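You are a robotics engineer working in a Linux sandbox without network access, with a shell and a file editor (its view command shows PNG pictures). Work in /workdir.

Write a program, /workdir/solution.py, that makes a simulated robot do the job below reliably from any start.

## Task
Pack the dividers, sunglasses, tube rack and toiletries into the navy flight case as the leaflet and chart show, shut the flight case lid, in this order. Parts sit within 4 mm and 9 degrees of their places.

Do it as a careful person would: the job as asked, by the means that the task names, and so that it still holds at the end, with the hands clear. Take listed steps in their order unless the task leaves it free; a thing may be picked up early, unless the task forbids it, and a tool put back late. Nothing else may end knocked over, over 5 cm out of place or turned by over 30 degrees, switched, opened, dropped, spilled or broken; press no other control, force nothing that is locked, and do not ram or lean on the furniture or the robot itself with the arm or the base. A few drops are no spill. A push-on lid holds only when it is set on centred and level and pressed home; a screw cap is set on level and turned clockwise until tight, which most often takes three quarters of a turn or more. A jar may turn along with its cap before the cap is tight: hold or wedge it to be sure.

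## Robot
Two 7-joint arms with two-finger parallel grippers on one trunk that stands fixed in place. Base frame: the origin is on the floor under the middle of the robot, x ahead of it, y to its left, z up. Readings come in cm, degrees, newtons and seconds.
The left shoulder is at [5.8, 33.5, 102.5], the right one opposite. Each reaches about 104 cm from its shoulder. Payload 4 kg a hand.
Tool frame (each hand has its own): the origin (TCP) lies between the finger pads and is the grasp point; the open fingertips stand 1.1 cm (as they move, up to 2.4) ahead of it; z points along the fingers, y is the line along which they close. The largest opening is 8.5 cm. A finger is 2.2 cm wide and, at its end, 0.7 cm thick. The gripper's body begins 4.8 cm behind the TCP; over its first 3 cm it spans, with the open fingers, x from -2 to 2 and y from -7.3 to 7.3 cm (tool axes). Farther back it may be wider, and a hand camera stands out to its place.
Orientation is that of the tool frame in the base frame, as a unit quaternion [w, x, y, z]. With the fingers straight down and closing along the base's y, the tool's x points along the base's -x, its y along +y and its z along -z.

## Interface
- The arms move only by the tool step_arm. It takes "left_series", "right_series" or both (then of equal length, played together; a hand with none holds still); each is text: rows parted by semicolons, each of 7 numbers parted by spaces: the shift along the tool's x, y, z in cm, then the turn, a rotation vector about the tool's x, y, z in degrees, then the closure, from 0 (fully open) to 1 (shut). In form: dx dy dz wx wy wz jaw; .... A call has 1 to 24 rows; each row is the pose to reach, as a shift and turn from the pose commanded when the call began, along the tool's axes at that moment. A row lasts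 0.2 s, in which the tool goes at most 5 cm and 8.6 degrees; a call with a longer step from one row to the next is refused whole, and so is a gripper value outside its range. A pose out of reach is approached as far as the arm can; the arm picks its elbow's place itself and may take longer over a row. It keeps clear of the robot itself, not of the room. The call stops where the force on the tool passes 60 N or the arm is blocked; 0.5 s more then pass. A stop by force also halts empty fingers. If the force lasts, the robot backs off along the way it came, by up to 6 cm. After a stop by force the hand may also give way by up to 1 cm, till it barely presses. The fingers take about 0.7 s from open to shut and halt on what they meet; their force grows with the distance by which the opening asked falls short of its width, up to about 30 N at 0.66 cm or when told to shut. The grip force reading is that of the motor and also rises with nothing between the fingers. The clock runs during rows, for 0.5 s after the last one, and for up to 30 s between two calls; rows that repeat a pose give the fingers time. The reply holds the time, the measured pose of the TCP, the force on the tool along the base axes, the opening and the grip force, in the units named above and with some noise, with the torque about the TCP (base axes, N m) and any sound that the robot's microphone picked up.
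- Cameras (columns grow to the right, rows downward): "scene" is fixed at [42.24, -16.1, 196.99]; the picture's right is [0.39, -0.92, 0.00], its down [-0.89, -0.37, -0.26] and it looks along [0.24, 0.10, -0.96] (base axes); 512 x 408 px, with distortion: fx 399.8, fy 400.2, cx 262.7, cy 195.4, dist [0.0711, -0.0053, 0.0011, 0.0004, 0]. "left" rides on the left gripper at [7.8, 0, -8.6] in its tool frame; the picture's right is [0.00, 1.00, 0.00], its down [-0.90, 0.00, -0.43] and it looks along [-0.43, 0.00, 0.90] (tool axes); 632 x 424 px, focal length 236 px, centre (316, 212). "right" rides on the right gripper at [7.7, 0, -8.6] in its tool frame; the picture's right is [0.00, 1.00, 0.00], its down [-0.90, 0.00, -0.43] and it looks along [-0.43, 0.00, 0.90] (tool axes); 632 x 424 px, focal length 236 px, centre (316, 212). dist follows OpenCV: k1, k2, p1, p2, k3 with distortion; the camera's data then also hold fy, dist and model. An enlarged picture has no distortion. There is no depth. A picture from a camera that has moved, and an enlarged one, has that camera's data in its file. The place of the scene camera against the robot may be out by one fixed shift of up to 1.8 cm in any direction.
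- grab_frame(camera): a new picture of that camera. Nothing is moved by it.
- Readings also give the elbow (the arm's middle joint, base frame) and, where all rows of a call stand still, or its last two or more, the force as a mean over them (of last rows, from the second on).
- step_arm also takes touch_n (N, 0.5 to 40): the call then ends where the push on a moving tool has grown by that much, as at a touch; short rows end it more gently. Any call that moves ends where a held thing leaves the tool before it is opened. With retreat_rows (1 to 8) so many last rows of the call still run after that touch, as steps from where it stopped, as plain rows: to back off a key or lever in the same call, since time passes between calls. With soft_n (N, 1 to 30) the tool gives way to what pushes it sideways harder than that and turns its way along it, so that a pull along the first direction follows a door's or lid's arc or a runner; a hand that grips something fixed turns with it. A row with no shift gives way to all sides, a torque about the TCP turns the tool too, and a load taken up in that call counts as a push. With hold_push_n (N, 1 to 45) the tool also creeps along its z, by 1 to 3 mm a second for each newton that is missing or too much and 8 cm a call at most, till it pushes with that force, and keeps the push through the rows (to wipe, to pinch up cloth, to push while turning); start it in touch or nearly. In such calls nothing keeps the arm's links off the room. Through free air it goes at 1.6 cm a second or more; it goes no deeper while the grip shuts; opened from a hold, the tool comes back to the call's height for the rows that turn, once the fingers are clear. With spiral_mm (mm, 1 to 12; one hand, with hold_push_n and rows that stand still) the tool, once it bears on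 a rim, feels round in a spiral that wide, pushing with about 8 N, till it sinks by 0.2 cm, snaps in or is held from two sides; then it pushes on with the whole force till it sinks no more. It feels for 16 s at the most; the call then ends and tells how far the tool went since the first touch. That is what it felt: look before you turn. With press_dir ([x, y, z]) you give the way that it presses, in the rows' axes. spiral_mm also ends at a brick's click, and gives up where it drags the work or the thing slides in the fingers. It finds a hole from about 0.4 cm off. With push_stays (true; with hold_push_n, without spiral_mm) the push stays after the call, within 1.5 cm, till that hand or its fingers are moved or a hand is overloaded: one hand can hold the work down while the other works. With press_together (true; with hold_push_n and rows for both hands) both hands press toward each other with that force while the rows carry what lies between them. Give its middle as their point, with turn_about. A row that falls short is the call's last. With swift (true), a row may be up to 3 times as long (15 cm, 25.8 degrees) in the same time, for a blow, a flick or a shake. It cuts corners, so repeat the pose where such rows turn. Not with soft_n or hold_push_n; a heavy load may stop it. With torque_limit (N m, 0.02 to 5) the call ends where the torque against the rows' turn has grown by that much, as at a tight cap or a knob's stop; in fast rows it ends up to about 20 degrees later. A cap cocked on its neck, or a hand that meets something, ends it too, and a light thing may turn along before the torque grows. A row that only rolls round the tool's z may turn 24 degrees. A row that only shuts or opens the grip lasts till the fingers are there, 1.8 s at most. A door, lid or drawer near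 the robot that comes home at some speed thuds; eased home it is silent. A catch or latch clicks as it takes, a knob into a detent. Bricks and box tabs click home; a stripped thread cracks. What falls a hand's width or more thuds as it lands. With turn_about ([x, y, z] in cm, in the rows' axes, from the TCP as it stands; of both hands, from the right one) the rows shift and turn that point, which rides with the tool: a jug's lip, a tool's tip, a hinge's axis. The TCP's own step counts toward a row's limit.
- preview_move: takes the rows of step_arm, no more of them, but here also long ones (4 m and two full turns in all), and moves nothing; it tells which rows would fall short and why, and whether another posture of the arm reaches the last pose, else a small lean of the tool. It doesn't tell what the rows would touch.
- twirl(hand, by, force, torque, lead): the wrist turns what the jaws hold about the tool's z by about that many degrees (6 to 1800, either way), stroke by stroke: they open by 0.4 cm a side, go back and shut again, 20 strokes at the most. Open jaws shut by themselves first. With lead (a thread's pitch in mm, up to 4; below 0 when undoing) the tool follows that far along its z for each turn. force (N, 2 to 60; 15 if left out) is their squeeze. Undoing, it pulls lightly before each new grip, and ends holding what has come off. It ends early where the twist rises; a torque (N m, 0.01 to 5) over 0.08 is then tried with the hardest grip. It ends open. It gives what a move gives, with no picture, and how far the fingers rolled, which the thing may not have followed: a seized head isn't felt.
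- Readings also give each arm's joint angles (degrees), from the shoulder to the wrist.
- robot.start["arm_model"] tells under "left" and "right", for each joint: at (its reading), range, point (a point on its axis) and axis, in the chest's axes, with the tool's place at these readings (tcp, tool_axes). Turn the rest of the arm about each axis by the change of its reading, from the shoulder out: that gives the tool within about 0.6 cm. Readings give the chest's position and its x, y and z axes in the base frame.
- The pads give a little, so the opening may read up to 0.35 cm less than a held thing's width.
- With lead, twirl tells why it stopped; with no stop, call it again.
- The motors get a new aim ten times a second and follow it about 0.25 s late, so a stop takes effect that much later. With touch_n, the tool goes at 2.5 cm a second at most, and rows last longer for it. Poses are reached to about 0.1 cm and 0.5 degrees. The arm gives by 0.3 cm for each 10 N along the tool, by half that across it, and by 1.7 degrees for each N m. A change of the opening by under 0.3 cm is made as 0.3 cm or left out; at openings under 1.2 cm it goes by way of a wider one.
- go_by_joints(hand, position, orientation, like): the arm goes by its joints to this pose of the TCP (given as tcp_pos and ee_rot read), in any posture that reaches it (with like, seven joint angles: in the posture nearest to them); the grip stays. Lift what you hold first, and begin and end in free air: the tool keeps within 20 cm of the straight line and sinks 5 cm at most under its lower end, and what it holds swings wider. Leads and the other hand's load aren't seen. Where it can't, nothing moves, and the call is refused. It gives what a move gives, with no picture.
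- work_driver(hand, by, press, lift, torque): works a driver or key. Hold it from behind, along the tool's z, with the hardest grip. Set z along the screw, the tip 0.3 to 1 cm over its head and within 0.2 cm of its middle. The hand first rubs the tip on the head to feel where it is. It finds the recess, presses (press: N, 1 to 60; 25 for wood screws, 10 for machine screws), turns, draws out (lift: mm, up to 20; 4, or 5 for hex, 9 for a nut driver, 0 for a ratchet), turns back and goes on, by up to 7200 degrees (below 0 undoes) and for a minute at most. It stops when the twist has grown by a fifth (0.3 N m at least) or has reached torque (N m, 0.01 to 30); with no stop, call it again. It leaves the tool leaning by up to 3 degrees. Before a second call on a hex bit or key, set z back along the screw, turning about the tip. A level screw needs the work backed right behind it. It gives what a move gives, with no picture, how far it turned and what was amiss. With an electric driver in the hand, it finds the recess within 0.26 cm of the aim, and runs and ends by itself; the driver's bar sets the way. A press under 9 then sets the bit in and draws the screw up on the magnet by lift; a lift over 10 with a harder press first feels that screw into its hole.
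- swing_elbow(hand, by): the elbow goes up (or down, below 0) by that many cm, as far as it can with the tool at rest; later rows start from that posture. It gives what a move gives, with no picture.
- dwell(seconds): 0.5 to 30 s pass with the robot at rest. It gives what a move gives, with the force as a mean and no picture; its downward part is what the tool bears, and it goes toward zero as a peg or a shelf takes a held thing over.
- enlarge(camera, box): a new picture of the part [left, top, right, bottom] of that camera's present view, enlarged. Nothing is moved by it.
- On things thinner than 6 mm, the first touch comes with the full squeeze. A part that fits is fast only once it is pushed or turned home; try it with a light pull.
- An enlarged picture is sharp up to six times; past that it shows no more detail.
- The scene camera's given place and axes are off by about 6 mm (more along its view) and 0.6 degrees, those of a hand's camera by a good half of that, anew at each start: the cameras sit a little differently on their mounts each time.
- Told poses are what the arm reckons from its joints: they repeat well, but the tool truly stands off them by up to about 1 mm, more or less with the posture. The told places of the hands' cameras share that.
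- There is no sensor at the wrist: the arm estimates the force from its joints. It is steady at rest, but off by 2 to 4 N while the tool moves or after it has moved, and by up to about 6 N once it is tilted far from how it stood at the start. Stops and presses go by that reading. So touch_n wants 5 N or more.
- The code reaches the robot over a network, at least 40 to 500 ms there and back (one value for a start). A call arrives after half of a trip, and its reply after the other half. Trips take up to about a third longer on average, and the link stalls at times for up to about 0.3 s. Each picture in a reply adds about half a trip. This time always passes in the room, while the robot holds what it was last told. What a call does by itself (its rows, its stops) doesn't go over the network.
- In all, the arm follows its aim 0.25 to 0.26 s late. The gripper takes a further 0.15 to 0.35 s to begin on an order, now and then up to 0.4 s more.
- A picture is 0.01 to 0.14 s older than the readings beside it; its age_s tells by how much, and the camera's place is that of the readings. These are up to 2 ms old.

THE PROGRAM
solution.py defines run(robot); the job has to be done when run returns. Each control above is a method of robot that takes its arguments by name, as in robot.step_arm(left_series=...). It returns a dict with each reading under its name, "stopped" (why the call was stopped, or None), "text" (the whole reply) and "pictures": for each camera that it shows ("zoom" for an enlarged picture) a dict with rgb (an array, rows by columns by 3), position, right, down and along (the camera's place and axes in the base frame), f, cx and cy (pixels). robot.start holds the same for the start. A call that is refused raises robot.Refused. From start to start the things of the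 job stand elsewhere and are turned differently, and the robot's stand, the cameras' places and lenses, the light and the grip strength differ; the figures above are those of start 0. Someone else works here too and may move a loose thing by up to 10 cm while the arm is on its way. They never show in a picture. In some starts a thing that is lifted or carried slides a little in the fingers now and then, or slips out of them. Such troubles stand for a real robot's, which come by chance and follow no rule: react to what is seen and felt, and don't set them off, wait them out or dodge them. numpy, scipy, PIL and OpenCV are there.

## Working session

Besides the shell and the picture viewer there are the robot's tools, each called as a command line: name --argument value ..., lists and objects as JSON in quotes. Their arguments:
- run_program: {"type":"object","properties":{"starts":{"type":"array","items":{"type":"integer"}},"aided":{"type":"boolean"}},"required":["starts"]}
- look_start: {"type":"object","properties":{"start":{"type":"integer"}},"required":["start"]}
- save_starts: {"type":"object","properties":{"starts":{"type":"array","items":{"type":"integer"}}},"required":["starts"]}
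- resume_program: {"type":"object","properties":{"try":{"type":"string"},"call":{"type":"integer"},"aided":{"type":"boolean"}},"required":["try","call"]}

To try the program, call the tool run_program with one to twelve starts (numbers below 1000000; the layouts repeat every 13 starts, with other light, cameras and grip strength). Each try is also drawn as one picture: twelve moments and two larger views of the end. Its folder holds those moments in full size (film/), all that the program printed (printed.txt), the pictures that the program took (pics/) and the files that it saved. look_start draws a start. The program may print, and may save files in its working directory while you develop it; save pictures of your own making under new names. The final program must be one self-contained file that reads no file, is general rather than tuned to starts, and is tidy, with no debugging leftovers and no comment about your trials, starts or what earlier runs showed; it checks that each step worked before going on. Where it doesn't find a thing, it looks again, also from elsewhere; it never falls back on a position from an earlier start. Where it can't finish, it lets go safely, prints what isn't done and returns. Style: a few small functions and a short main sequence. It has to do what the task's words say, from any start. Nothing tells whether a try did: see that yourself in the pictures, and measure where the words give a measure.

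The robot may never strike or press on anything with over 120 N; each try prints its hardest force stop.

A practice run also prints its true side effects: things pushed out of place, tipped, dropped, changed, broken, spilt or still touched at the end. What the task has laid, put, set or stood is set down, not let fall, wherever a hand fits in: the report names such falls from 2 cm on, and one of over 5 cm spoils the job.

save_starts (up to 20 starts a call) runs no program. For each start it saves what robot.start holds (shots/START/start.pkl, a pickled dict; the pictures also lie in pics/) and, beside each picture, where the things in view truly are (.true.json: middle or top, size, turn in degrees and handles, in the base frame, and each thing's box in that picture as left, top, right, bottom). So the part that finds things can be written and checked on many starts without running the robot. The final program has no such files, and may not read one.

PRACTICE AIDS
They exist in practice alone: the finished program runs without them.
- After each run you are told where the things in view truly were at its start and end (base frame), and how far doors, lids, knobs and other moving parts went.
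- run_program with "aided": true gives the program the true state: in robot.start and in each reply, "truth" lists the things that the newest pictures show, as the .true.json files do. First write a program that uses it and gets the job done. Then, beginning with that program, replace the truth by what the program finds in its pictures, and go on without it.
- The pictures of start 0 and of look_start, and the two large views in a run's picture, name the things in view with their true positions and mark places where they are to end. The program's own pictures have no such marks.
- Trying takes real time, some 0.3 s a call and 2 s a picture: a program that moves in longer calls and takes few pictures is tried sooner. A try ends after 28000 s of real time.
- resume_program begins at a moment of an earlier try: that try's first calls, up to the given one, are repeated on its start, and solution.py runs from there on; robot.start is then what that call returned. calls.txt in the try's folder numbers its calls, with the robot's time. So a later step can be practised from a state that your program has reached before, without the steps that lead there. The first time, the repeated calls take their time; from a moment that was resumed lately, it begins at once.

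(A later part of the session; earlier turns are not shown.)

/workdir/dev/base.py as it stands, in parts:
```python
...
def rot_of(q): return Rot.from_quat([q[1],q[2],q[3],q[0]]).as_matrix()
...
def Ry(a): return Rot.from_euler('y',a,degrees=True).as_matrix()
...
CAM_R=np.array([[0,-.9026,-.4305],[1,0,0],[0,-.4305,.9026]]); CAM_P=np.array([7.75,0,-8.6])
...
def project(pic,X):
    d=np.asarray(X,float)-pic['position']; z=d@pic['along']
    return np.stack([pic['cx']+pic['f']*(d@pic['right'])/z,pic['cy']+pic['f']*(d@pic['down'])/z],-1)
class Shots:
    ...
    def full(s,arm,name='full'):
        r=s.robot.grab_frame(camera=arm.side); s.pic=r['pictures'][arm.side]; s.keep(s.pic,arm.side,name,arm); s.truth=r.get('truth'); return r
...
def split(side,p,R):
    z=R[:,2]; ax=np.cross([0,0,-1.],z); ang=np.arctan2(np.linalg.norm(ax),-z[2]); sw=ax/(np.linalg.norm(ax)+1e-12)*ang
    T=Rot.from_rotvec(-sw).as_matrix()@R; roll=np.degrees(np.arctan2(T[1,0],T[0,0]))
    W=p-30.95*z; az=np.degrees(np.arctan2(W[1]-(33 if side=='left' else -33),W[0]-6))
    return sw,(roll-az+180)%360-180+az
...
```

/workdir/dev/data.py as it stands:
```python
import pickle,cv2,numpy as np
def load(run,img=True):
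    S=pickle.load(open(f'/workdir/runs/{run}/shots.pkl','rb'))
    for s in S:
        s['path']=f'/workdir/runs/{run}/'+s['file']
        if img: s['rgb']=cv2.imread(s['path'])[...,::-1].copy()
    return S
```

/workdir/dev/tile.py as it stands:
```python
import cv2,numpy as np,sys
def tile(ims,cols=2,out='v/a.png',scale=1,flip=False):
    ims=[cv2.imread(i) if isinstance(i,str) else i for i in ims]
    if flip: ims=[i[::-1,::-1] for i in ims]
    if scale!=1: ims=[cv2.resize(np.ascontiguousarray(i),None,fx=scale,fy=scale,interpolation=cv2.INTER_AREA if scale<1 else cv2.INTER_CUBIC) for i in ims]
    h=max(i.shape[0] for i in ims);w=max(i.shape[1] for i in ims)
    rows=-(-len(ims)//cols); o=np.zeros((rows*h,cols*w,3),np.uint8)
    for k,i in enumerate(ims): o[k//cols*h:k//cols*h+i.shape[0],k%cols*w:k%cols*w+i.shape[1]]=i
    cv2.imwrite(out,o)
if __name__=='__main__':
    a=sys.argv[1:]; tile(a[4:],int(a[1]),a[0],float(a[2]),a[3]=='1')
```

View /workdir/v/a.png

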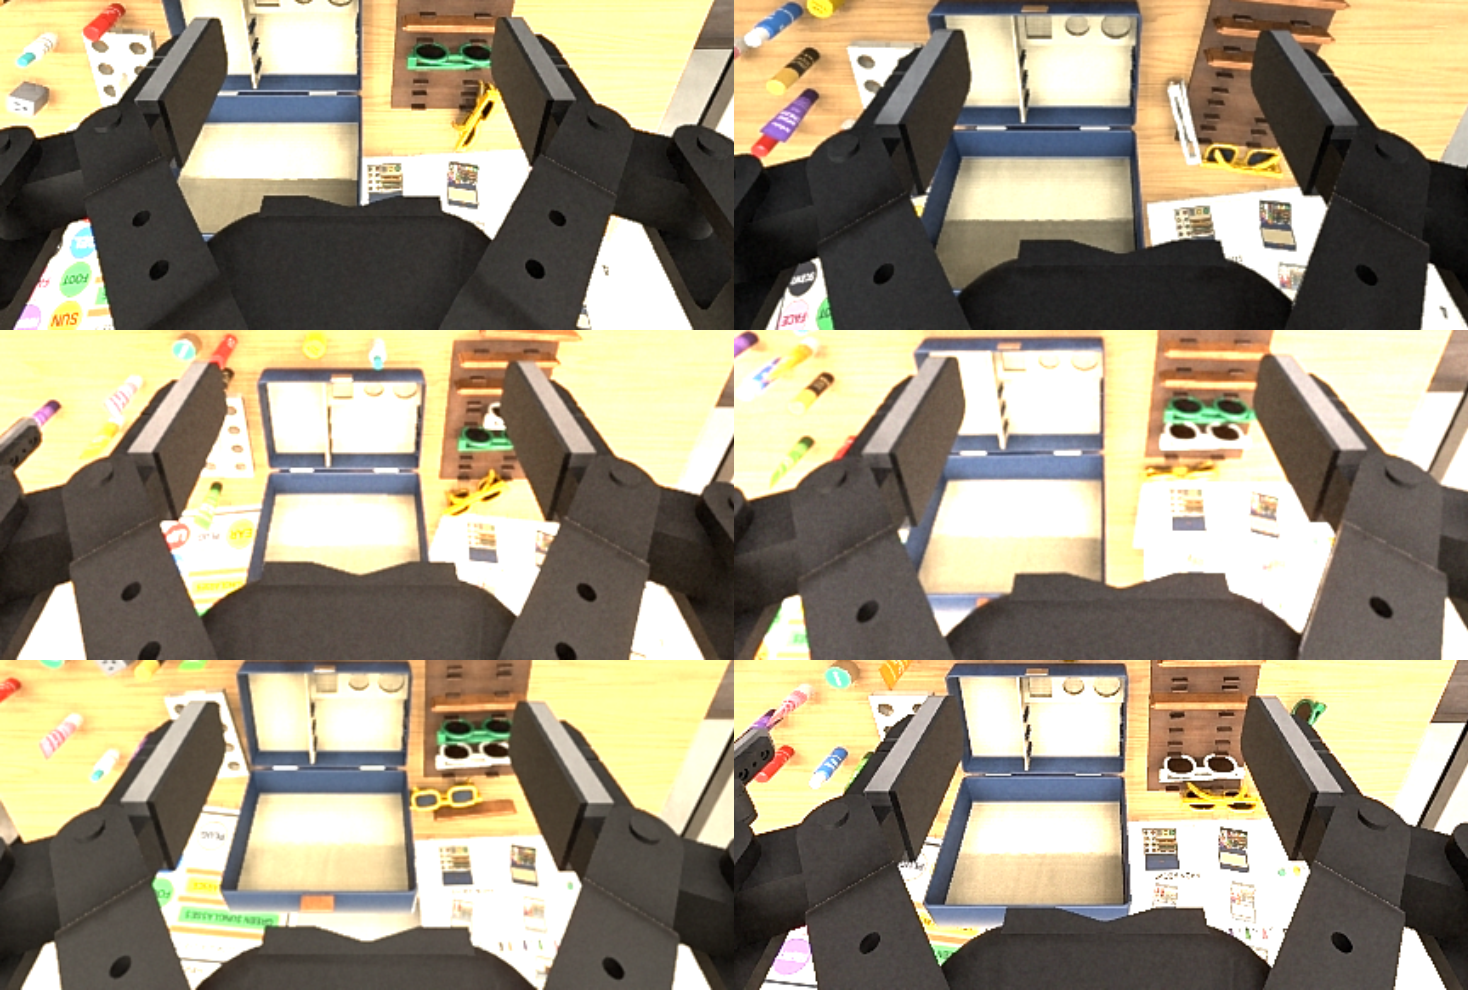

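```bash
cd /workdir/dev; python3 -c "
from base import *; from data import *; from kin import fk
np.set_printoptions(precision=3,suppress=True)
S=load('006_start10',False)
st=pickle.load(open('../shots/10/start.pkl','rb'))
for p in S:
    if p['name']!='full': continue
    side=p['side'];d=p['reading']
    R=rot_of(d[side+'_ee_rot']); t=np.array(d[side+'_tcp_pos'])
    C=np.stack([p['right'],p['down'],p['along']],1)
    pf,Rf,_,_=fk(st['arm_model'][side],d[side+'_joint angles'])
    print(side,t,R.T@(p['position']-t),Rot.from_matrix(CAM_R.T@R.T@C).as_rotvec(degrees=True),'fk',pf+[0,0,102.48]-t,d[side+'_wrist_force'],p['age_s'])
for p in S[:4]: print(p['position'],p['f'],p['cx'],p['cy'],p['along'])
"
```

```text
left [55.   11.99 99.96] [ 7.753 -0.061 -8.529] [0.074 0.054 0.054] fk [-0.022  0.047 -0.06 ] [-1.4, -2.8, 0.5] 0.047
left [ 61.97   8.04 100.  ] [ 7.745  0.032 -8.531] [ 0.016  0.064 -0.053] fk [0.04  0.018 0.01 ] [-0.9, 0.2, 0.4] 0.042
left [ 67.97  12.   102.93] [ 7.627  0.078 -8.561] [ 0.011 -0.037  0.09 ] fk [-0.002  0.088  0.014] [-0.2, -1.2, 1.7] 0.03
left [ 68.02  -4.98 102.96] [ 7.597 -0.05  -8.533] [ 0.126  0.001 -0.058] fk [-0.036 -0.011  0.006] [0.5, -0.5, 0.6] 0.024
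left [71.98 28.06 99.98] [ 7.743  0.073 -8.545] [-0.055  0.075  0.007] fk [0.031 0.048 0.026] [-1.8, -1.4, 0.0] 0.046
left [70. 36. 92.] [ 7.594  0.029 -8.542] [ 0.026 -0.145  0.01 ] fk [0.033 0.074 0.051] [-0.4, -1.1, 0.5] 0.043
left [64.02 28.06 89.95] [ 7.678 -0.057 -8.57 ] [ 0.059 -0.061  0.039] fk [ 0.008 -0.024  0.007] [0.6, -1.5, 1.4] 0.038
right [ 54.97 -21.99  97.97] [ 7.691 -0.057 -8.681] [0.047 0.073 0.047] fk [-0.017 -0.07  -0.022] [-0.6, 0.1, -1.8] 0.022
right [ 61.97 -11.98  99.99] [ 7.641 -0.024 -8.682] [ 0.052 -0.075  0.004] fk [ 0.023 -0.01   0.057] [-1.0, 1.0, -1.6] 0.03
right [ 67.98  -9.99 102.94] [ 7.659  0.014 -8.697] [ 0.057  0.036 -0.014] fk [-0.035 -0.016 -0.077] [-3.0, 1.1, -2.6] 0.018
right [ 67.98   2.97 102.99] [ 7.665  0.019 -8.691] [ 0.074 -0.009 -0.021] fk [ 0.003 -0.003 -0.014] [-1.7, 1.6, -2.8] 0.019
right [ 70.01 -28.    97.95] [ 7.655 -0.018 -8.661] [ 0.082 -0.007  0.041] fk [ 0.031 -0.011  0.004] [-2.0, 0.2, -0.6] 0.021
right [ 64.03 -43.98  93.98] [ 7.67   0.059 -8.705] [ 0.052 -0.021 -0.017] fk [-0.016 -0.067  0.063] [-3.6, 1.1, -1.7] 0.025
right [ 55. -40.  94.] [ 7.708 -0.022 -8.667] [ 0.083 -0.014 -0.056] fk [-0.006 -0.01  -0.018] [-2.0, -0.2, -1.9] 0.034
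[ 47.34  10.6  108.46] 236.1 316.0 212.0 [ 0.426  0.074 -0.901]
[ 47.34  10.6  108.46] 627.9 568.4 127.9 [ 0.426  0.074 -0.901]
[ 47.34  10.6  108.46] 1289.9 547.7 174.3 [ 0.426  0.074 -0.901]
[ 47.34  10.6  108.45] 1251.2 1069.7 257.1 [ 0.426  0.074 -0.902]
```

```bash
cd /workdir/dev; cat > ortho.py <<'EOF'
from base import *
def ortho(pic,o,ex,ey,w,h,ppc=30,grid=True,gain=1.3):
    """plane picture: origin o at the top-left, ex to the right, ey down, w x h cm"""
    u,v=np.meshgrid(np.arange(int(w*ppc))/ppc,np.arange(int(h*ppc))/ppc)
    X=np.array(o,float)+u[...,None]*np.array(ex,float)+v[...,None]*np.array(ey,float)
    q=(project(pic,X)-0.5).astype(np.float32)
    im=np.clip(cv2.remap(pic['rgb'],q[...,0],q[...,1],cv2.INTER_CUBIC)[...,::-1]*gain,0,255).astype(np.uint8)
    if grid:
        for i in range(int(w)+1):
            for j in range(int(h)+1): cv2.circle(im,(int(i*ppc),int(j*ppc)),2 if i%5==0 and j%5==0 else 1,(0,0,255) if i%5==0 or j%5==0 else (0,255,255),-1)
    return im
EOF
python3 -c "
from ortho import *; from data import *; from tile import tile
S=load('006_start10')
tile([ortho(S[i],[85,15,77.5],[0,-1,0],[-1,0,0],30,25,25) for i in (1,29,100,118)],2,'../v/a.png')
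"
```

```text
(no output)
```

View /workdir/v/a.png

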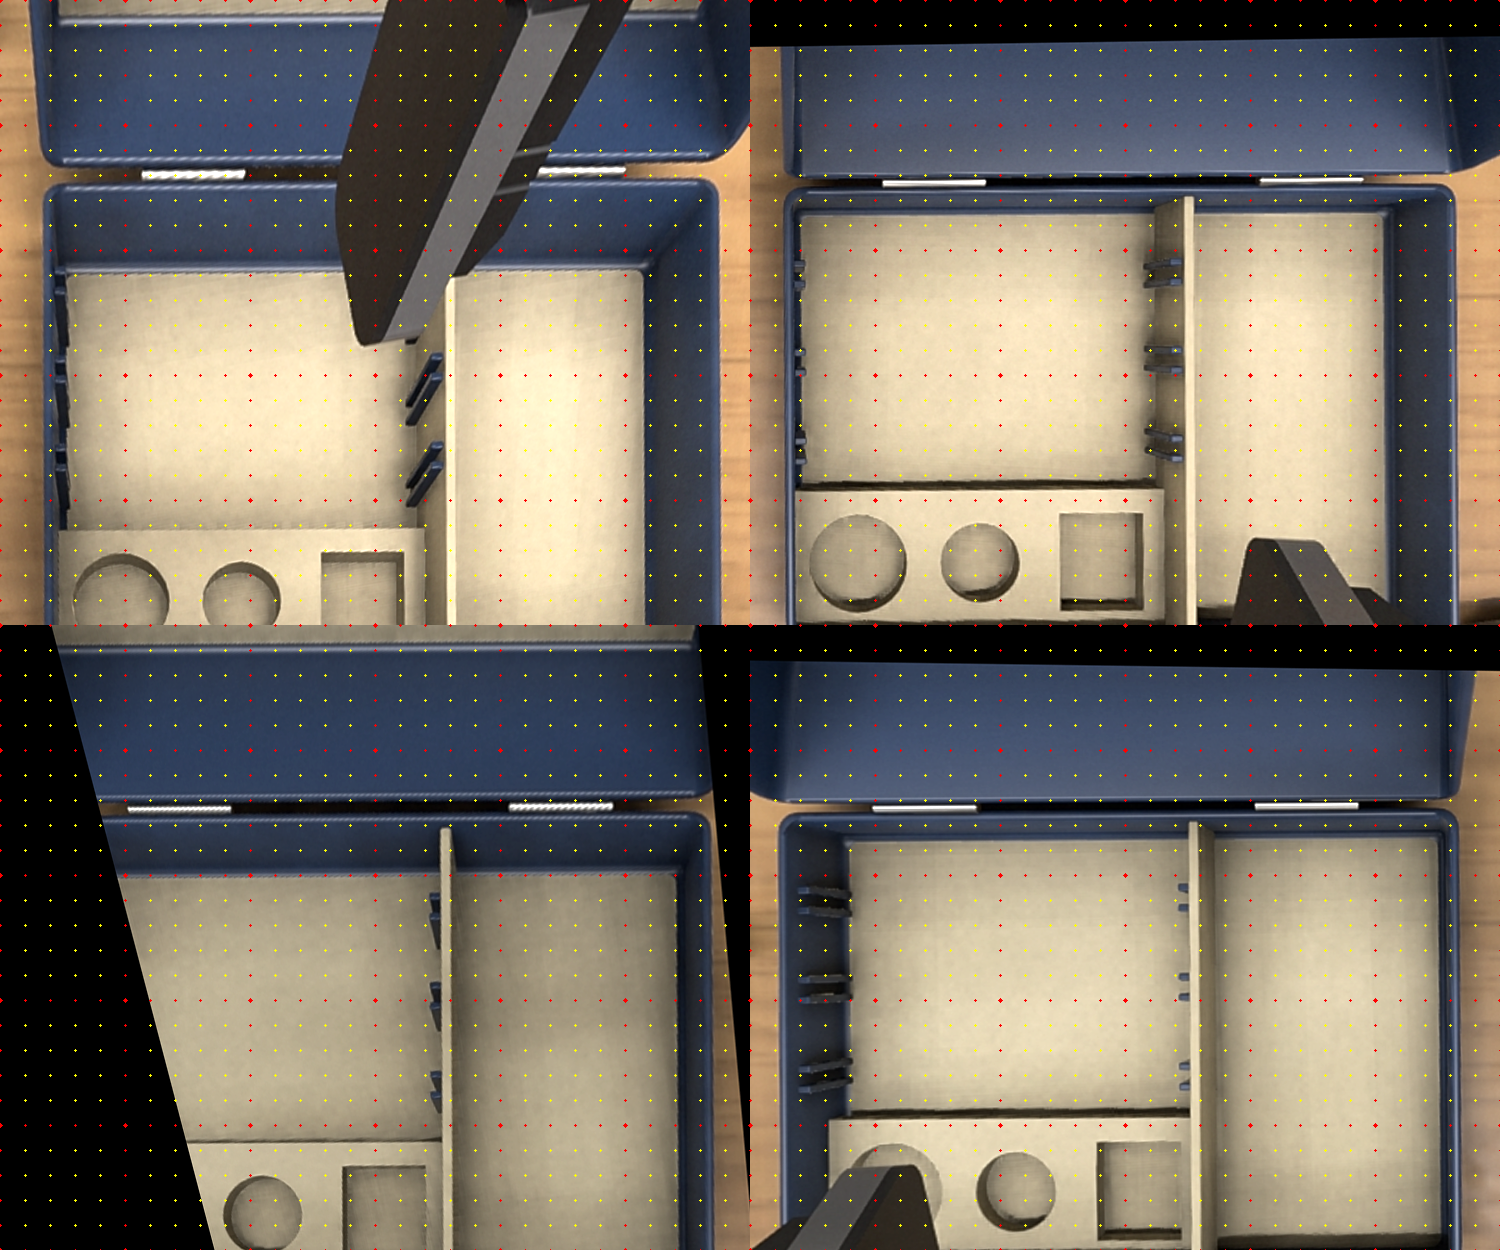

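```bash
cd /workdir/dev; cat > meas.py <<'EOF'
"""dev only: fits shape parameters, object poses and camera stations to picture edges"""
from base import *
from data import *
from tile import tile
from scipy.spatial import ConvexHull
import itertools
np.set_printoptions(precision=3,suppress=True,linewidth=170)
def pose(p=(0,0,0),R=np.eye(3)):
    T=np.eye(4);T[:3,:3]=R;T[:3,3]=p;return T
def apply(T,X): return X@T[:3,:3].T+T[:3,3]
def box(x0,x1,y0,y1,z0,z1,c=0):
    P=np.array(list(itertools.product((x0,x1),(y0,y1),(z0,z1))),float)
    if not c: return P
    s=np.sign(P.mean(0)-P)
    return np.vstack([P+s*c*m for m in ([0,1,1],[1,0,1],[1,1,0])])
def ring(r,z,x=0,y=0,n=32,ry=None):
    a=np.arange(n)*2*np.pi/n; return np.c_[x+r*np.cos(a),y+(r if ry is None else ry)*np.sin(a),np.full(n,z)]
class Solid:
    """pieces: list of (corners, material, kind); kind 'flat' = closed loop drawn on an upward face"""
    def __init__(s,pieces,step=0.25,crease=True):
        s.pieces=pieces; s.V=np.vstack([p[0] for p in pieces]); s.planes=[]; E=[]; o=0
        for k,p in enumerate(pieces):
            V=p[0]
            if len(p)>2:
                s.planes.append(None)
                for i in range(len(V)): E.append((o+i,o+(i+1)%len(V),k,p[2],p[2],True))
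            else:
                h=ConvexHull(V); s.planes.append(np.unique(h.equations.round(5),axis=0))
                for f,nb in enumerate(h.neighbors):
                    for i,g in enumerate(nb):
                        d=h.equations[f,:3]@h.equations[g,:3]
                        if g>f and d<0.9999:
                            a,b=np.delete(h.simplices[f],i); E.append((o+a,o+b,k,h.equations[f,:3],h.equations[g,:3],crease and d<0.35))
            o+=len(V)
        I=[]
        for a,b,k,n1,n2,sh in E:
            n=max(1,int(np.linalg.norm(s.V[a]-s.V[b])/step))
            for t in (np.arange(n)+.5)/n: I.append((a,b,t,k,*n1,*n2,sh))
        I=np.array(I); s.a,s.b,s.t,s.k=I[:,0].astype(int),I[:,1].astype(int),I[:,2],I[:,3].astype(int); s.n1,s.n2,s.sharp=I[:,4:7],I[:,7:10],I[:,10]>0
        P=s.points(s.V); keep=np.ones(len(P),bool); mats=np.array([p[1] for p in pieces])
        for k,pl in enumerate(s.planes):
            if pl is None: continue
            d=(P@pl[:,:3].T+pl[:,3]).max(1)
            keep&=~((s.k!=k)&((d<-0.03)|((d<0.012)&(mats[s.k]==mats[k])&(s.n1!=s.n2).any(1))))
        keep&=mats[s.k]!='none'
        for n in 'a b t k n1 n2 sharp'.split(): setattr(s,n,getattr(s,n)[keep])
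        s.P=s.points(s.V); d=s.V[s.b]-s.V[s.a]; s.dir=d/np.linalg.norm(d,axis=1)[:,None]
    def points(s,V): return V[s.a]*(1-s.t[:,None])+V[s.b]*s.t[:,None]
    def hides(s,P,C):
        hit=np.zeros(len(P),bool)
        for pl in s.planes:
            if pl is None: continue
            a=P@pl[:,:3].T+pl[:,3]+0.025; b=pl[:,:3]@C+pl[:,3]+0.025
            t=a/(a-b+1e-12)
            hit|=~((a>0)&(b>0)).any(1)&(np.where(a>0,t,0).max(1)<np.where(b>0,t,1).min(1))
        return hit
def cam_T(p): 
    return pose(p['position'],Rot.from_matrix(np.stack([p['right'],p['down'],p['along']],1)).as_matrix())
def pix(v,T,X):
    Y=(X-T[:3,3])@T[:3,:3]; return Y[:,:2]/Y[:,2:]*v['f']+[v['cx'],v['cy']],Y[:,2]
def sample(im,q):
    q=(q-0.5).astype(np.float32); return cv2.remap(im,q[...,0],q[...,1],cv2.INTER_LINEAR,borderMode=cv2.BORDER_REPLICATE)
def visible(S,To,v,Tc,occ=()):
    C=apply(np.linalg.inv(To),Tc[:3,3]); w=C-S.P; f1=(S.n1*w).sum(1)>0; f2=(S.n2*w).sum(1)>0
    i=np.flatnonzero((f1!=f2)|(S.sharp&f1)); P=apply(To,S.P[i]); q,z=pix(v,Tc,P)
    h,wd=v['rgb'].shape[:2]; ok=(z>2)&(q[:,0]>4)&(q[:,0]<wd-4)&(q[:,1]>4)&(q[:,1]<h-4); i=i[ok]
    i=i[~S.hides(S.P[i],C)]
    for S2,T2 in occ:
        Ti=np.linalg.inv(T2); i=i[~S2.hides(apply(Ti@To,S.P[i]),apply(Ti,Tc[:3,3]))]
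    return i
def match(S,To,v,Tc,reach,occ=(),dark=True):
    i=visible(S,To,v,Tc,occ)
    if len(i)==0: return i,np.zeros((0,3)),np.zeros(0)
    if 'f32' not in v:
        v['f32']=cv2.GaussianBlur(np.log(v['rgb'].astype(np.float32)+25),(0,0),0.8)
    P=apply(To,S.P[i]); q,z=pix(v,Tc,P); q2,_=pix(v,Tc,P+0.02*S.dir[i]@To[:3,:3].T); t=q2-q; t/=np.linalg.norm(t,axis=1)[:,None]+1e-9; n=np.c_[-t[:,1],t[:,0]]
    sig=np.maximum(reach*v['f']/z,1.5); L=int(np.ceil(2*sig.max()))+2; s=np.arange(-L,L+1.)
    c=sum(sample(v['f32'],q[:,None]+s[None,:,None]*n[:,None]+k*t[:,None]) for k in (-2,0,2))/3
    g=np.linalg.norm(c[:,2:]-c[:,:-2],axis=2); s=s[1:-1]
    pk=(g[:,1:-1]>=g[:,2:])&(g[:,1:-1]>=g[:,:-2])&(abs(s[1:-1])<2*sig[:,None])
    sc=np.where(pk,np.sqrt(g[:,1:-1])*np.exp(-.5*(s[1:-1]/sig[:,None])**2),0); j=sc.argmax(1)+1; r=np.arange(len(i))
    a,b,cc=g[r,j-1],g[r,j],g[r,j+1]; off=s[j]+0.5*(a-cc)/(a-2*b+cc-1e-9)
    ok=(sc.max(1)>0)&(b>0.05)
    e=q+off[:,None]*n; ray=np.c_[(e-[v['cx'],v['cy']])/v['f'],np.ones(len(e))]; N=np.cross(ray,np.c_[t,np.zeros(len(e))]); N/=np.linalg.norm(N,axis=1)[:,None]
    return i[ok],N[ok],np.minimum(b[ok]/0.2,1)
def nudge(T,d): return pose(T[:3,3]+d[:3],Rot.from_rotvec(d[3:]).as_matrix()@T[:3,:3])
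class Obj:
    def __init__(s,name,make,par,T,views,sig=(1,1,1e-3,1e-4,1e-4,.2),fixed=(),step=.25,crease=True,share=None):
        s.name,s.make,s.par,s.T,s.views,s.sig,s.fixed,s.step,s.crease=name,make,par,T,views,np.array(sig),fixed,step,crease; s.T0=T.copy(); s.occ=[]
    def build(s): s.S=Solid(s.make(**s.par),s.step,s.crease)
def adjust(objs,shots,cams,cams0,reaches,cam_sig=(.3,.01),shape=True,verbose=True):
    """cams: station -> camera pose"""
    for reach in reaches:
        idx={};n=0
        for st in cams: idx['c',st]=n;n+=6
        for o in objs:
            o.build(); idx['o',o.name]=n;n+=6
            for k in o.par:
                if k not in o.fixed and shape and ('p',id(o.par),k) not in idx: idx['p',id(o.par),k]=n;n+=1
        H=np.zeros((n,n));g=np.zeros(n); allr=[]
        for o in objs:
            dP={}
            for k in o.par:
                if ('p',id(o.par),k) in idx:
                    p=dict(o.par);p[k]+=1e-3; dP[idx['p',id(o.par),k]]=(o.S.points(np.vstack([x[0] for x in o.make(**p)]))-o.S.P)/1e-3
            for vi in o.views:
                v=shots[vi];Tc=cams[v['st']]; occ=[(x.S,x.T) for x in o.occ]+([(v['hand'],v['tool'])] if 'hand' in v else [])
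                i,N,w=match(o.S,o.T,v,Tc,reach,occ)
                if len(i)==0: continue
                N=N@Tc[:3,:3].T;P=apply(o.T,o.S.P[i]);r=(N*(P-Tc[:3,3])).sum(1); allr.append(r)
                w=w/(1+(r/max(reach*.4,.015))**2)/0.05**2*o.step/.25*.2
                J=np.zeros((len(i),n));a=idx['c',v['st']];J[:,a:a+3]=-N;J[:,a+3:a+6]=-np.cross(P-Tc[:3,3],N)
                a=idx['o',o.name];J[:,a:a+3]=N;J[:,a+3:a+6]=np.cross(P-o.T[:3,3],N)
                for a,D in dP.items(): J[:,a]=(N@o.T[:3,:3]*D[i]).sum(1)
                H+=J.T@(J*w[:,None]);g+=J.T@(w*r)
        def prior(a,T,T0,sig):
            e=np.r_[T[:3,3]-T0[:3,3],Rot.from_matrix(T[:3,:3]@T0[:3,:3].T).as_rotvec()]
            H[a:a+6,a:a+6]+=np.diag(1/sig**2);g[a:a+6]+=e/sig**2
        for st in cams: prior(idx['c',st],cams[st],cams0[st],np.repeat(cam_sig,3))
        for o in objs: prior(idx['o',o.name],o.T,o.T0,o.sig)
        d=-np.linalg.solve(H+np.eye(n)*20,g)
        for st in cams: a=idx['c',st];cams[st]=nudge(cams[st],d[a:a+6])
        done=set()
        for o in objs:
            a=idx['o',o.name];o.T=nudge(o.T,d[a:a+6])
            for k in o.par:
                key=('p',id(o.par),k)
                if key in idx and key not in done: o.par[k]+=d[idx[key]]; done.add(key)
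        r=np.concatenate(allr)
        if verbose: print('reach',reach,'n',len(r),'median',np.median(abs(r)).round(4))
    for o in objs: o.build()
def draw(objs,v,Tc,k=1,gain=1.3):
    im=cv2.resize(np.clip(v['rgb'][...,::-1]*gain,0,255).astype(np.uint8),None,fx=k,fy=k,interpolation=cv2.INTER_CUBIC)
    for o in objs:
        if not hasattr(o,'S'): o.build()
        i=visible(o.S,o.T,v,Tc,[(x.S,x.T) for x in o.occ]+([(v['hand'],v['tool'])] if 'hand' in v else [])); q,_=pix(v,Tc,apply(o.T,o.S.P[i]))
        for p in q: cv2.circle(im,(int((p[0]*k-.5)*16),int((p[1]*k-.5)*16)),14,(0,0,255),-1,cv2.LINE_AA,4)
    return im
def stations(S):
    st=-1;cams={}
    for s in S:
        if s['name']=='full': st+=1; cams[st]=cam_T(s)
        s['st']=st; r=s['reading']; s['tool']=pose(r[s['side']+'_tcp_pos'],rot_of(r[s['side']+'_ee_rot'])); s['width']=r[s['side']+'_width']
    return cams
def report(o):
    print(o.name,o.T[:3,3],Rot.from_matrix(o.T[:3,:3]).as_euler('xyz',degrees=True),{k:round(float(v),3) for k,v in o.par.items()})
def rough_hand():
    P=[(box(-2.2,2.2,-7.5,7.5,-14,-4.6),'none')]
    for s in (1,-1):
        P.append((box(-1.5,1.5,s*3.9,s*5.6,-3,1.5),'none')); P.append((box(-2.2,2.2,s*3.6,s*7.8,-5,-1.8),'none'))
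    return Solid(P)
EOF
cat > m_case.py <<'EOF'
from meas import *
def wall(x0,x1,y0,y1,z0,z1,c,axis):
    """box with rounded long edges"""
    P=[]
    a=np.radians([0,30,60,90]); 
    for sy,yy in ((1,y0),(-1,y1)):
        for sz,zz in ((1,z0),(-1,z1)):
            for t in a:
                for xx in (x0,x1): P.append((xx,yy+sy*c*(1-np.cos(t)),zz+sz*c*(1-np.sin(t))))
    P=np.array(P); return P if axis==0 else P[:,[1,0,2]]
def case(L,W,H,t,c,fl,lx,ly,py,pt,ph,ix,iz,rx,y1,y2,y3,r1,r2,sq,s0,ds,gap,rt,rl,rh,hy,hl,hx,hz):
    P=[(wall(-L+.5,L-.5,W-t,W,0,H,c,0),'navy'),(wall(-L+.5,L-.5,-W,-W+t,0,H,c,0),'navy'),(wall(-W+.5,W-.5,L-t,L,0,H,c,1),'navy'),(wall(-W+.5,W-.5,-L,-L+t,0,H,c,1),'navy'),
       (box(-L+.2,L-.2,-W+.2,W-.2,0.1,fl-.1),'none')]
    P+=[(np.array([[lx,ly,fl],[-lx,ly,fl],[-lx,-ly,fl],[lx,-ly,fl]]),'beige',(0,0,1))]
    P+=[(box(-L+t,L-t,py-pt,py+pt,fl-.2,ph),'beige'),(box(-L+t,ix,py+pt,W-t,fl-.2,iz),'beige')]
    P+=[(ring(r1,iz,rx,y1),'beige',(0,0,1)),(ring(r2,iz,rx,y2),'beige',(0,0,1)),(np.array([[rx+a*sq,y3+b*sq,iz] for a,b in ((1,1),(1,-1),(-1,-1),(-1,1))]),'beige',(0,0,1))]
    for k in range(3):
        for s in (1,-1):
            x=s0+k*ds+s*(gap+rt)
            P+=[(box(x-rt,x+rt,py+pt,py+pt+rl,fl-.2,rh),'navy'),(box(x-rt,x+rt,W-t-rl,W-t,fl-.2,rh),'navy')]
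    return P
def lid(L,W,D,t,c,z0,li,lx,ly,x0,tw,t0,t1,tt):
    # frame: hinge at the origin, shut lid lies along -x
    cx=-L-x0
    P=[(wall(-L+.5,L-.5,W-t,W,z0,D,c,0)+[cx,0,0],'navy'),(wall(-L+.5,L-.5,-W,-W+t,z0,D,c,0)+[cx,0,0],'navy'),(wall(-W+.5,W-.5,L-t,L,z0,D,c,1)+[cx,0,0],'navy'),(wall(-W+.5,W-.5,-L,-L+t,z0,D,c,1)+[cx,0,0],'navy'),
       (box(-L+.2,L-.2,-W+.2,W-.2,li+.1,D-.05)+[cx,0,0],'none'),(np.array([[lx,ly,li],[-lx,ly,li],[-lx,-ly,li],[lx,-ly,li]])+[cx,0,0],'beige',(0,0,-1)),
       (box(cx-L-tt,cx-L,-tw,tw,t0,t1,.08),'tan')]
    return P
if __name__=='__main__':
    S=load('006_start10'); cams=stations(S); cams0={k:v.copy() for k,v in cams.items()}
    hand=rough_hand()
    for s in S: s['hand']=hand
    par=dict(L=9.7,W=13.5,H=3.7,t=.5,c=.2,fl=.6,lx=9.1,ly=12.9,py=-2.7,pt=.2,ph=3.5,ix=-3.0,iz=1.6,rx=-6.2,y1=10.4,y2=5.4,y3=.2,r1=2.1,r2=1.7,sq=1.85,s0=-.9,ds=3.5,gap=.27,rt=.15,rl=.4,rh=3.2,hy=0,hl=0,hx=0,hz=0)
    cv=[i for i,s in enumerate(S) if s['name'].startswith('case')]
    C=Obj('case',case,par,pose([67.95,0.05,74]),cv,sig=(1,1,1e-3,1e-4,1e-4,.1),step=.4)
    lp=dict(L=9.7,W=13.5,D=6.5,t=.5,c=.2,z0=0.,li=5.9,lx=9.1,ly=12.9,x0=.2,tw=2,t0=.2,t1=2.4,tt=.4)
    Ld=Obj('lid',lid,lp,pose([77.85,.05,77.7],Ry(100)),[i for i,s in enumerate(S) if s['name'] in('lid','case','full')],sig=(1,1,1,1e-3,.2,.1),step=.5,fixed=('x0','z0'))
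    tile([draw([C,Ld],S[i],cams[S[i]['st']]) for i in (1,29,100,118,14,99)],2,'../v/a.png')
EOF
python3 m_case.py
```

```text
(no output)
```

View /workdir/v/a.png

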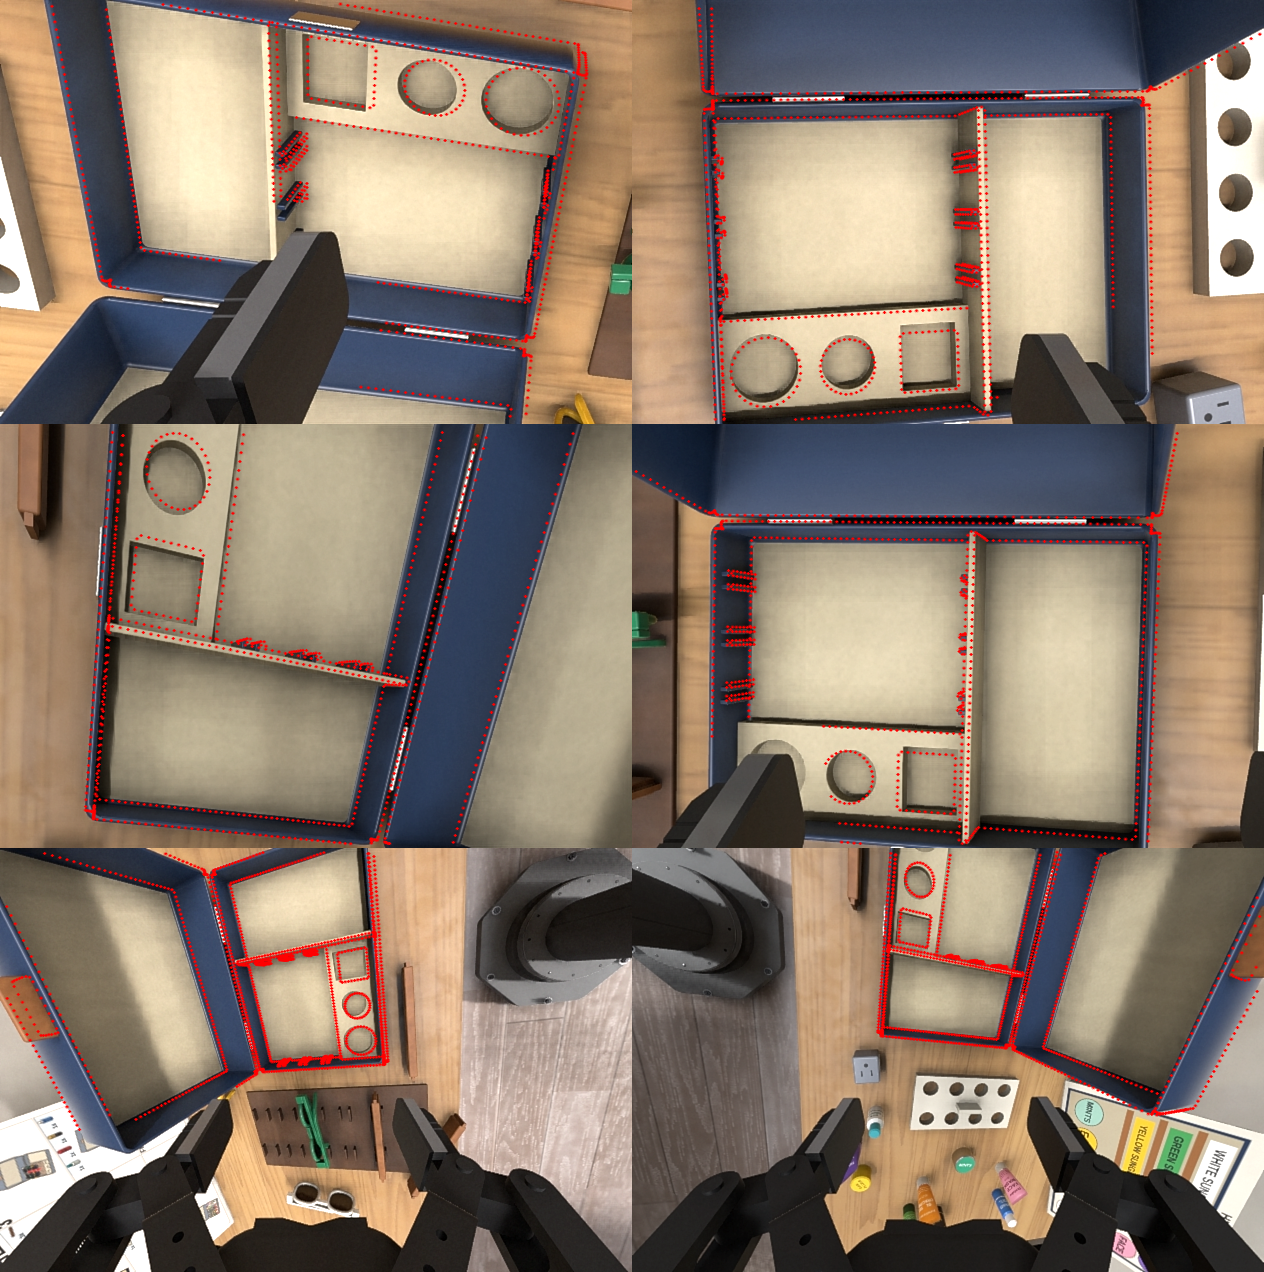

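```bash
cd /workdir/dev; cat > ba.py <<'EOF'
from meas import *
from scipy.optimize import least_squares
from scipy.sparse import lil_matrix
def features(S,cams):
    sift=cv2.SIFT_create(3000,contrastThreshold=0.012,enable_precise_upscale=True); F={}
    hand=rough_hand()
    for s in S:
        g=cv2.cvtColor(s['rgb'],cv2.COLOR_RGB2GRAY); kp,de=sift.detectAndCompute(g,None)
        if de is None: continue
        q=np.array([k.pt for k in kp])+.5; ray=np.c_[(q-[s['cx'],s['cy']])/s['f'],np.ones(len(q))]
        T=cams[s['st']]; Ti=np.linalg.inv(s['tool']); ok=~hand.hides(apply(Ti@T,ray*20),apply(Ti,T[:3,3]))
        F.setdefault(s['st'],[]).append((ray[ok],de[ok],np.full(ok.sum(),s['f']),np.array([k.size for k in kp])[ok]))
    return {k:[np.concatenate(x) for x in zip(*v)] for k,v in F.items()}
def gap(Ta,Tb,ra,rb):
    a=ra@Ta[:3,:3].T;b=rb@Tb[:3,:3].T;n=np.cross(a,b);s=np.linalg.norm(n,axis=1);d=Tb[:3,3]-Ta[:3,3]
    ta=(np.cross(d,b)*n).sum(1)/s**2;tb=(np.cross(d,a)*n).sum(1)/s**2
    return n@d/s,ta,tb,Ta[:3,3]+a*ta[:,None]
def pairs(F,cams):
    M=[];bf=cv2.BFMatcher()
    for a in F:
        for b in F:
            if b<=a: continue
            m=[x[0] for x in bf.knnMatch(F[a][1],F[b][1],k=2) if x[0].distance<.8*x[1].distance]
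            i=np.array([x.queryIdx for x in m],int);j=np.array([x.trainIdx for x in m],int)
            e,ta,tb,X=gap(cams[a],cams[b],F[a][0][i],F[b][0][j])
            sg=np.hypot(ta*(.3+.05*F[a][3][i])/F[a][2][i],tb*(.3+.05*F[b][3][j])/F[b][2][j])
            ok=(abs(e)<1.2+.01*ta)&(ta>8)&(tb>8)&(ta<130)
            if ok.sum()>5: M.append((a,b,F[a][0][i][ok],F[b][0][j][ok],sg[ok]))
    return M
def solve(S,M,base,sig,verbose=True):
    side={s['st']:int(s['side']=='right') for s in S};n=len(base)
    def poses(x): return {k:nudge(base[k]@nudge(np.eye(4),x[6*side[k]:6*side[k]+6]),x[12+6*k:18+6*k]) for k in base}
    x=np.zeros(12+6*n)
    for soft in (20,6,2,1):
        def res(x):
            C=poses(x); r=np.concatenate([gap(C[a],C[b],ra,rb)[0]/sg for a,b,ra,rb,sg in M])
            return np.r_[np.sign(r)*soft*np.sqrt(np.log1p((r/soft)**2)),x[12:]/np.tile(np.repeat(sig,3),n)]
        x=least_squares(res,x,max_nfev=12,x_scale='jac').x
    C=poses(x);r=np.concatenate([gap(C[a],C[b],ra,rb)[0] for a,b,ra,rb,sg in M])
    if verbose:
        print('n',len(r),'median gap',np.median(abs(r)),'cost',(res(x)**2).sum())
        k=[1,1,1,57.3,57.3,57.3];print(x[:12].reshape(2,6)*k);print(x[12:].reshape(n,6)*k)
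    return C,x
if __name__=='__main__':
    run=sys.argv[1]
    S=load(run); cams=stations(S); F=features(S,cams); M=pairs(F,cams); print([(a,b,len(r)) for a,b,r,_,_ in M])
    pickle.dump(M,open(f'../runs/{run}/M.pkl','wb'))
    C,x=solve(S,M,cams,(.06,.002))
    tools={s['st']:s['tool']@pose([7.68,0,-8.6],Rot.from_matrix(CAM_R).as_matrix()) for s in S}
    C2,x=solve(S,M,tools,(.06,.002))
    pickle.dump((C,C2),open(f'../runs/{run}/cams.pkl','wb'))
EOF
time python3 ba.py 006_start10
```

```text
[(0, 1, 144), (0, 2, 102), (0, 3, 40), (0, 4, 100), (0, 5, 68), (0, 6, 98), (0, 7, 146), (0, 8, 35), (0, 9, 24), (0, 10, 33), (0, 11, 15), (0, 12, 13), (0, 13, 42), (1, 2, 124), (1, 3, 65), (1, 4, 112), (1, 5, 36), (1, 6, 74), (1, 7, 22), (1, 8, 104), (1, 9, 97), (1, 10, 188), (1, 11, 9), (1, 12, 10), (1, 13, 8), (2, 3, 184), (2, 4, 231), (2, 5, 88), (2, 6, 103), (2, 7, 32), (2, 8, 72), (2, 9, 197), (2, 10, 86), (2, 11, 61), (2, 12, 24), (2, 13, 15), (3, 4, 8), (3, 6, 9), (3, 7, 31), (3, 8, 111), (3, 9, 60), (3, 10, 80), (3, 11, 150), (3, 12, 21), (3, 13, 16), (4, 5, 128), (4, 6, 104), (4, 7, 10), (4, 8, 6), (4, 9, 83), (4, 10, 133), (4, 11, 16), (5, 6, 73), (5, 7, 14), (5, 8, 6), (5, 9, 16), (5, 10, 29), (5, 12, 18), (6, 7, 29), (6, 8, 12), (6, 9, 32), (6, 10, 77), (6, 11, 6), (6, 12, 10), (7, 8, 141), (7, 9, 97), (7, 10, 26), (7, 11, 143), (7, 12, 203), (7, 13, 120), (8, 9, 207), (8, 10, 54), (8, 11, 172), (8, 12, 46), (8, 13, 24), (9, 10, 143), (9, 11, 189), (9, 12, 83), (9, 13, 34), (10, 11, 10), (10, 12, 9), (10, 13, 9), (11, 12, 101), (11, 13, 53), (12, 13, 131)]
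n 6085 median gap 0.06741308784084676 cost 12812.332379419899
[[ 0.101  0.112 -0.446 -0.053  0.229  0.31 ]
 [ 0.091  0.148 -0.093  0.026  0.011  0.309]]
[[-0.028  0.026 -0.027 -0.108  0.013  0.005]
 [ 0.061 -0.038  0.018 -0.022  0.166 -0.016]
 [-0.053 -0.063 -0.025  0.058 -0.088  0.031]
 [-0.08  -0.021 -0.003  0.032 -0.128 -0.004]
 [ 0.004 -0.055  0.009  0.023  0.089  0.013]
 [ 0.018 -0.011  0.034 -0.075  0.14  -0.009]
 [ 0.012 -0.008 -0.005 -0.124  0.093  0.004]
 [ 0.025  0.059  0.004 -0.076  0.005  0.009]
 [-0.065 -0.007 -0.038  0.036 -0.135  0.022]
 [-0.023 -0.018  0.017  0.041 -0.052  0.021]
 [ 0.093 -0.043 -0.032  0.072  0.154  0.008]
 [ 0.022  0.048  0.036 -0.    -0.026  0.042]
 [-0.019  0.034 -0.009  0.08  -0.101  0.005]
 [ 0.032  0.096  0.022 -0.006 -0.04   0.007]]
n 6085 median gap 0.0672899743895068 cost 12823.486493126933
[[ 0.102  0.06  -0.341 -0.014  0.219  0.344]
 [ 0.089  0.163 -0.113  0.094  0.005  0.324]]
[[-0.036  0.018 -0.035 -0.066  0.038 -0.013]
 [ 0.055 -0.034  0.015 -0.035  0.175  0.065]
 [-0.073 -0.074 -0.009  0.069 -0.09  -0.054]
 [-0.111 -0.012 -0.008  0.073 -0.108  0.072]
 [ 0.009 -0.08   0.005  0.017  0.159  0.06 ]
 [ 0.013 -0.006  0.007  0.001  0.186 -0.03 ]
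 [ 0.023  0.002  0.005 -0.14   0.105 -0.046]
 [ 0.044  0.053  0.01  -0.008 -0.049 -0.01 ]
 [-0.047 -0.01  -0.04   0.008 -0.098 -0.014]
 [-0.014 -0.008  0.033 -0.007 -0.067  0.029]
 [ 0.107 -0.027 -0.026  0.059  0.104  0.006]
 [ 0.033  0.07   0.019  0.013 -0.064  0.003]
 [-0.039  0.012  0.016  0.086 -0.118  0.013]
 [ 0.036  0.096  0.007 -0.07  -0.062  0.025]]
real	1m31.507s
user	2m3.919s
sys	0m1.297s
```

```bash
cd /workdir/dev; cat > f_case.py <<'EOF'
from m_case import *
S=load('006_start10'); stations(S); cams=pickle.load(open('../runs/006_start10/cams.pkl','rb'))[0]; cams0={k:v.copy() for k,v in cams.items()}
hand=rough_hand()
for s in S: s['hand']=hand
par=dict(L=9.7,W=13.5,H=3.7,t=.5,c=.2,fl=.6,lx=9.1,ly=12.9,py=-2.7,pt=.2,ph=3.5,ix=-3.0,iz=1.6,rx=-6.0,y1=10.4,y2=5.4,y3=.3,r1=2.1,r2=1.7,sq=1.9,s0=-.9,ds=3.5,gap=.27,rt=.15,rl=.4,rh=3.2,hy=0,hl=0,hx=0,hz=0)
cv=[i for i,s in enumerate(S) if s['name'].startswith('case')]
C=Obj('case',case,par,pose([67.95,0.05,74]),cv,sig=(1,1,1e-3,1e-4,1e-4,.1),step=.4)
lp=dict(L=9.7,W=13.5,D=6.5,t=.5,c=.2,z0=0.,li=5.9,lx=9.1,ly=12.9,x0=.2,tw=2,t0=.2,t1=2.4,tt=.4)
Ld=Obj('lid',lid,lp,pose([77.85,.05,77.7],Ry(102)),[i for i,s in enumerate(S) if s['name'] in('lid','case','full')],sig=(1,1,1,1e-3,.2,.1),step=.5,fixed=('x0','z0'))
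C.occ=[Ld];Ld.occ=[C]
adjust([C,Ld],S,cams,cams0,[.3,.3,.2],cam_sig=(.02,.0005),shape=False)
adjust([C,Ld],S,cams,cams0,[.3,.3,.2,.2,.15,.1,.1,.08,.06,.06],cam_sig=(.03,.001))
report(C);report(Ld)
for k in cams: print(k,cams[k][:3,3]-cams0[k][:3,3],Rot.from_matrix(cams[k][:3,:3]@cams0[k][:3,:3].T).as_rotvec(degrees=True))
pickle.dump((cams,C.T,par,Ld.T,lp),open('case_fit.pkl','wb'))
tile([draw([C,Ld],S[i],cams[S[i]['st']]) for i in (30,33,102,121,20,105)],2,'../v/a.png')
EOF
time python3 f_case.py
```

```text
reach 0.3 n 17768 median 0.1116
reach 0.3 n 18004 median 0.0997
reach 0.2 n 17420 median 0.073
reach 0.3 n 18104 median 0.0858
reach 0.3 n 19249 median 0.063
reach 0.2 n 19122 median 0.0414
reach 0.2 n 19186 median 0.033
reach 0.15 n 19021 median 0.0296
reach 0.1 n 18886 median 0.0262
reach 0.1 n 18841 median 0.0243
reach 0.08 n 18851 median 0.0223
reach 0.06 n 18591 median 0.0196
reach 0.06 n 18672 median 0.0192
case [67.904 -0.015 74.   ] [ 0.    -0.001  0.142] {'L': 9.593, 'W': 13.467, 'H': 4.16, 't': 0.403, 'c': 0.246, 'fl': 0.711, 'lx': 8.861, 'ly': 12.713, 'py': -2.707, 'pt': 0.001, 'ph': 3.671, 'ix': -3.018, 'iz': 1.586, 'rx': -6.107, 'y1': 10.381, 'y2': 5.189, 'y3': -0.002, 'r1': 2.089, 'r2': 1.686, 'sq': 1.793, 's0': -1.055, 'ds': 3.596, 'gap': 0.267, 'rt': 0.141, 'rl': 0.477, 'rh': 3.487, 'hy': 0.0, 'hl': 0.0, 'hx': 0.0, 'hz': 0.0}
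lid [77.687  0.002 78.067] [ 179.96    79.696 -179.974] {'L': 9.568, 'W': 13.432, 'D': 6.943, 't': 0.343, 'c': 0.202, 'z0': 0.0, 'li': 6.513, 'lx': 9.177, 'ly': 12.739, 'x0': 0.2, 'tw': 2.156, 't0': 0.412, 't1': 1.451, 'tt': 1.254}
0 [0.011 0.016 0.005] [-0.032  0.084 -0.015]
1 [-0.009 -0.008 -0.022] [0.018 0.036 0.009]
2 [ 0.018 -0.011  0.008] [ 0.02  -0.007  0.013]
3 [ 0.013  0.007 -0.004] [-0.003 -0.001  0.017]
4 [ 0.002  0.009 -0.009] [ 0.043 -0.021 -0.012]
5 [ 0.013 -0.008  0.007] [-0.026 -0.03  -0.004]
6 [-0.03   0.009 -0.01 ] [ 0.034  0.033 -0.036]
7 [-0.02  -0.025  0.02 ] [-0.032 -0.007 -0.012]
8 [ 0.038  0.022 -0.048] [-0.035  0.068  0.019]
9 [ 0.002 -0.007 -0.015] [ 0.013 -0.033  0.02 ]
10 [-0.023  0.005  0.017] [-0.004 -0.033  0.066]
11 [ 0.007 -0.011  0.008] [-0.015 -0.008 -0.014]
12 [-0.005  0.01  -0.009] [-0.029 -0.02  -0.013]
13 [-0.015 -0.009 -0.01 ] [-0.039  0.035  0.025]
real	0m7.852s
user	0m13.727s
sys	0m0.338s
```

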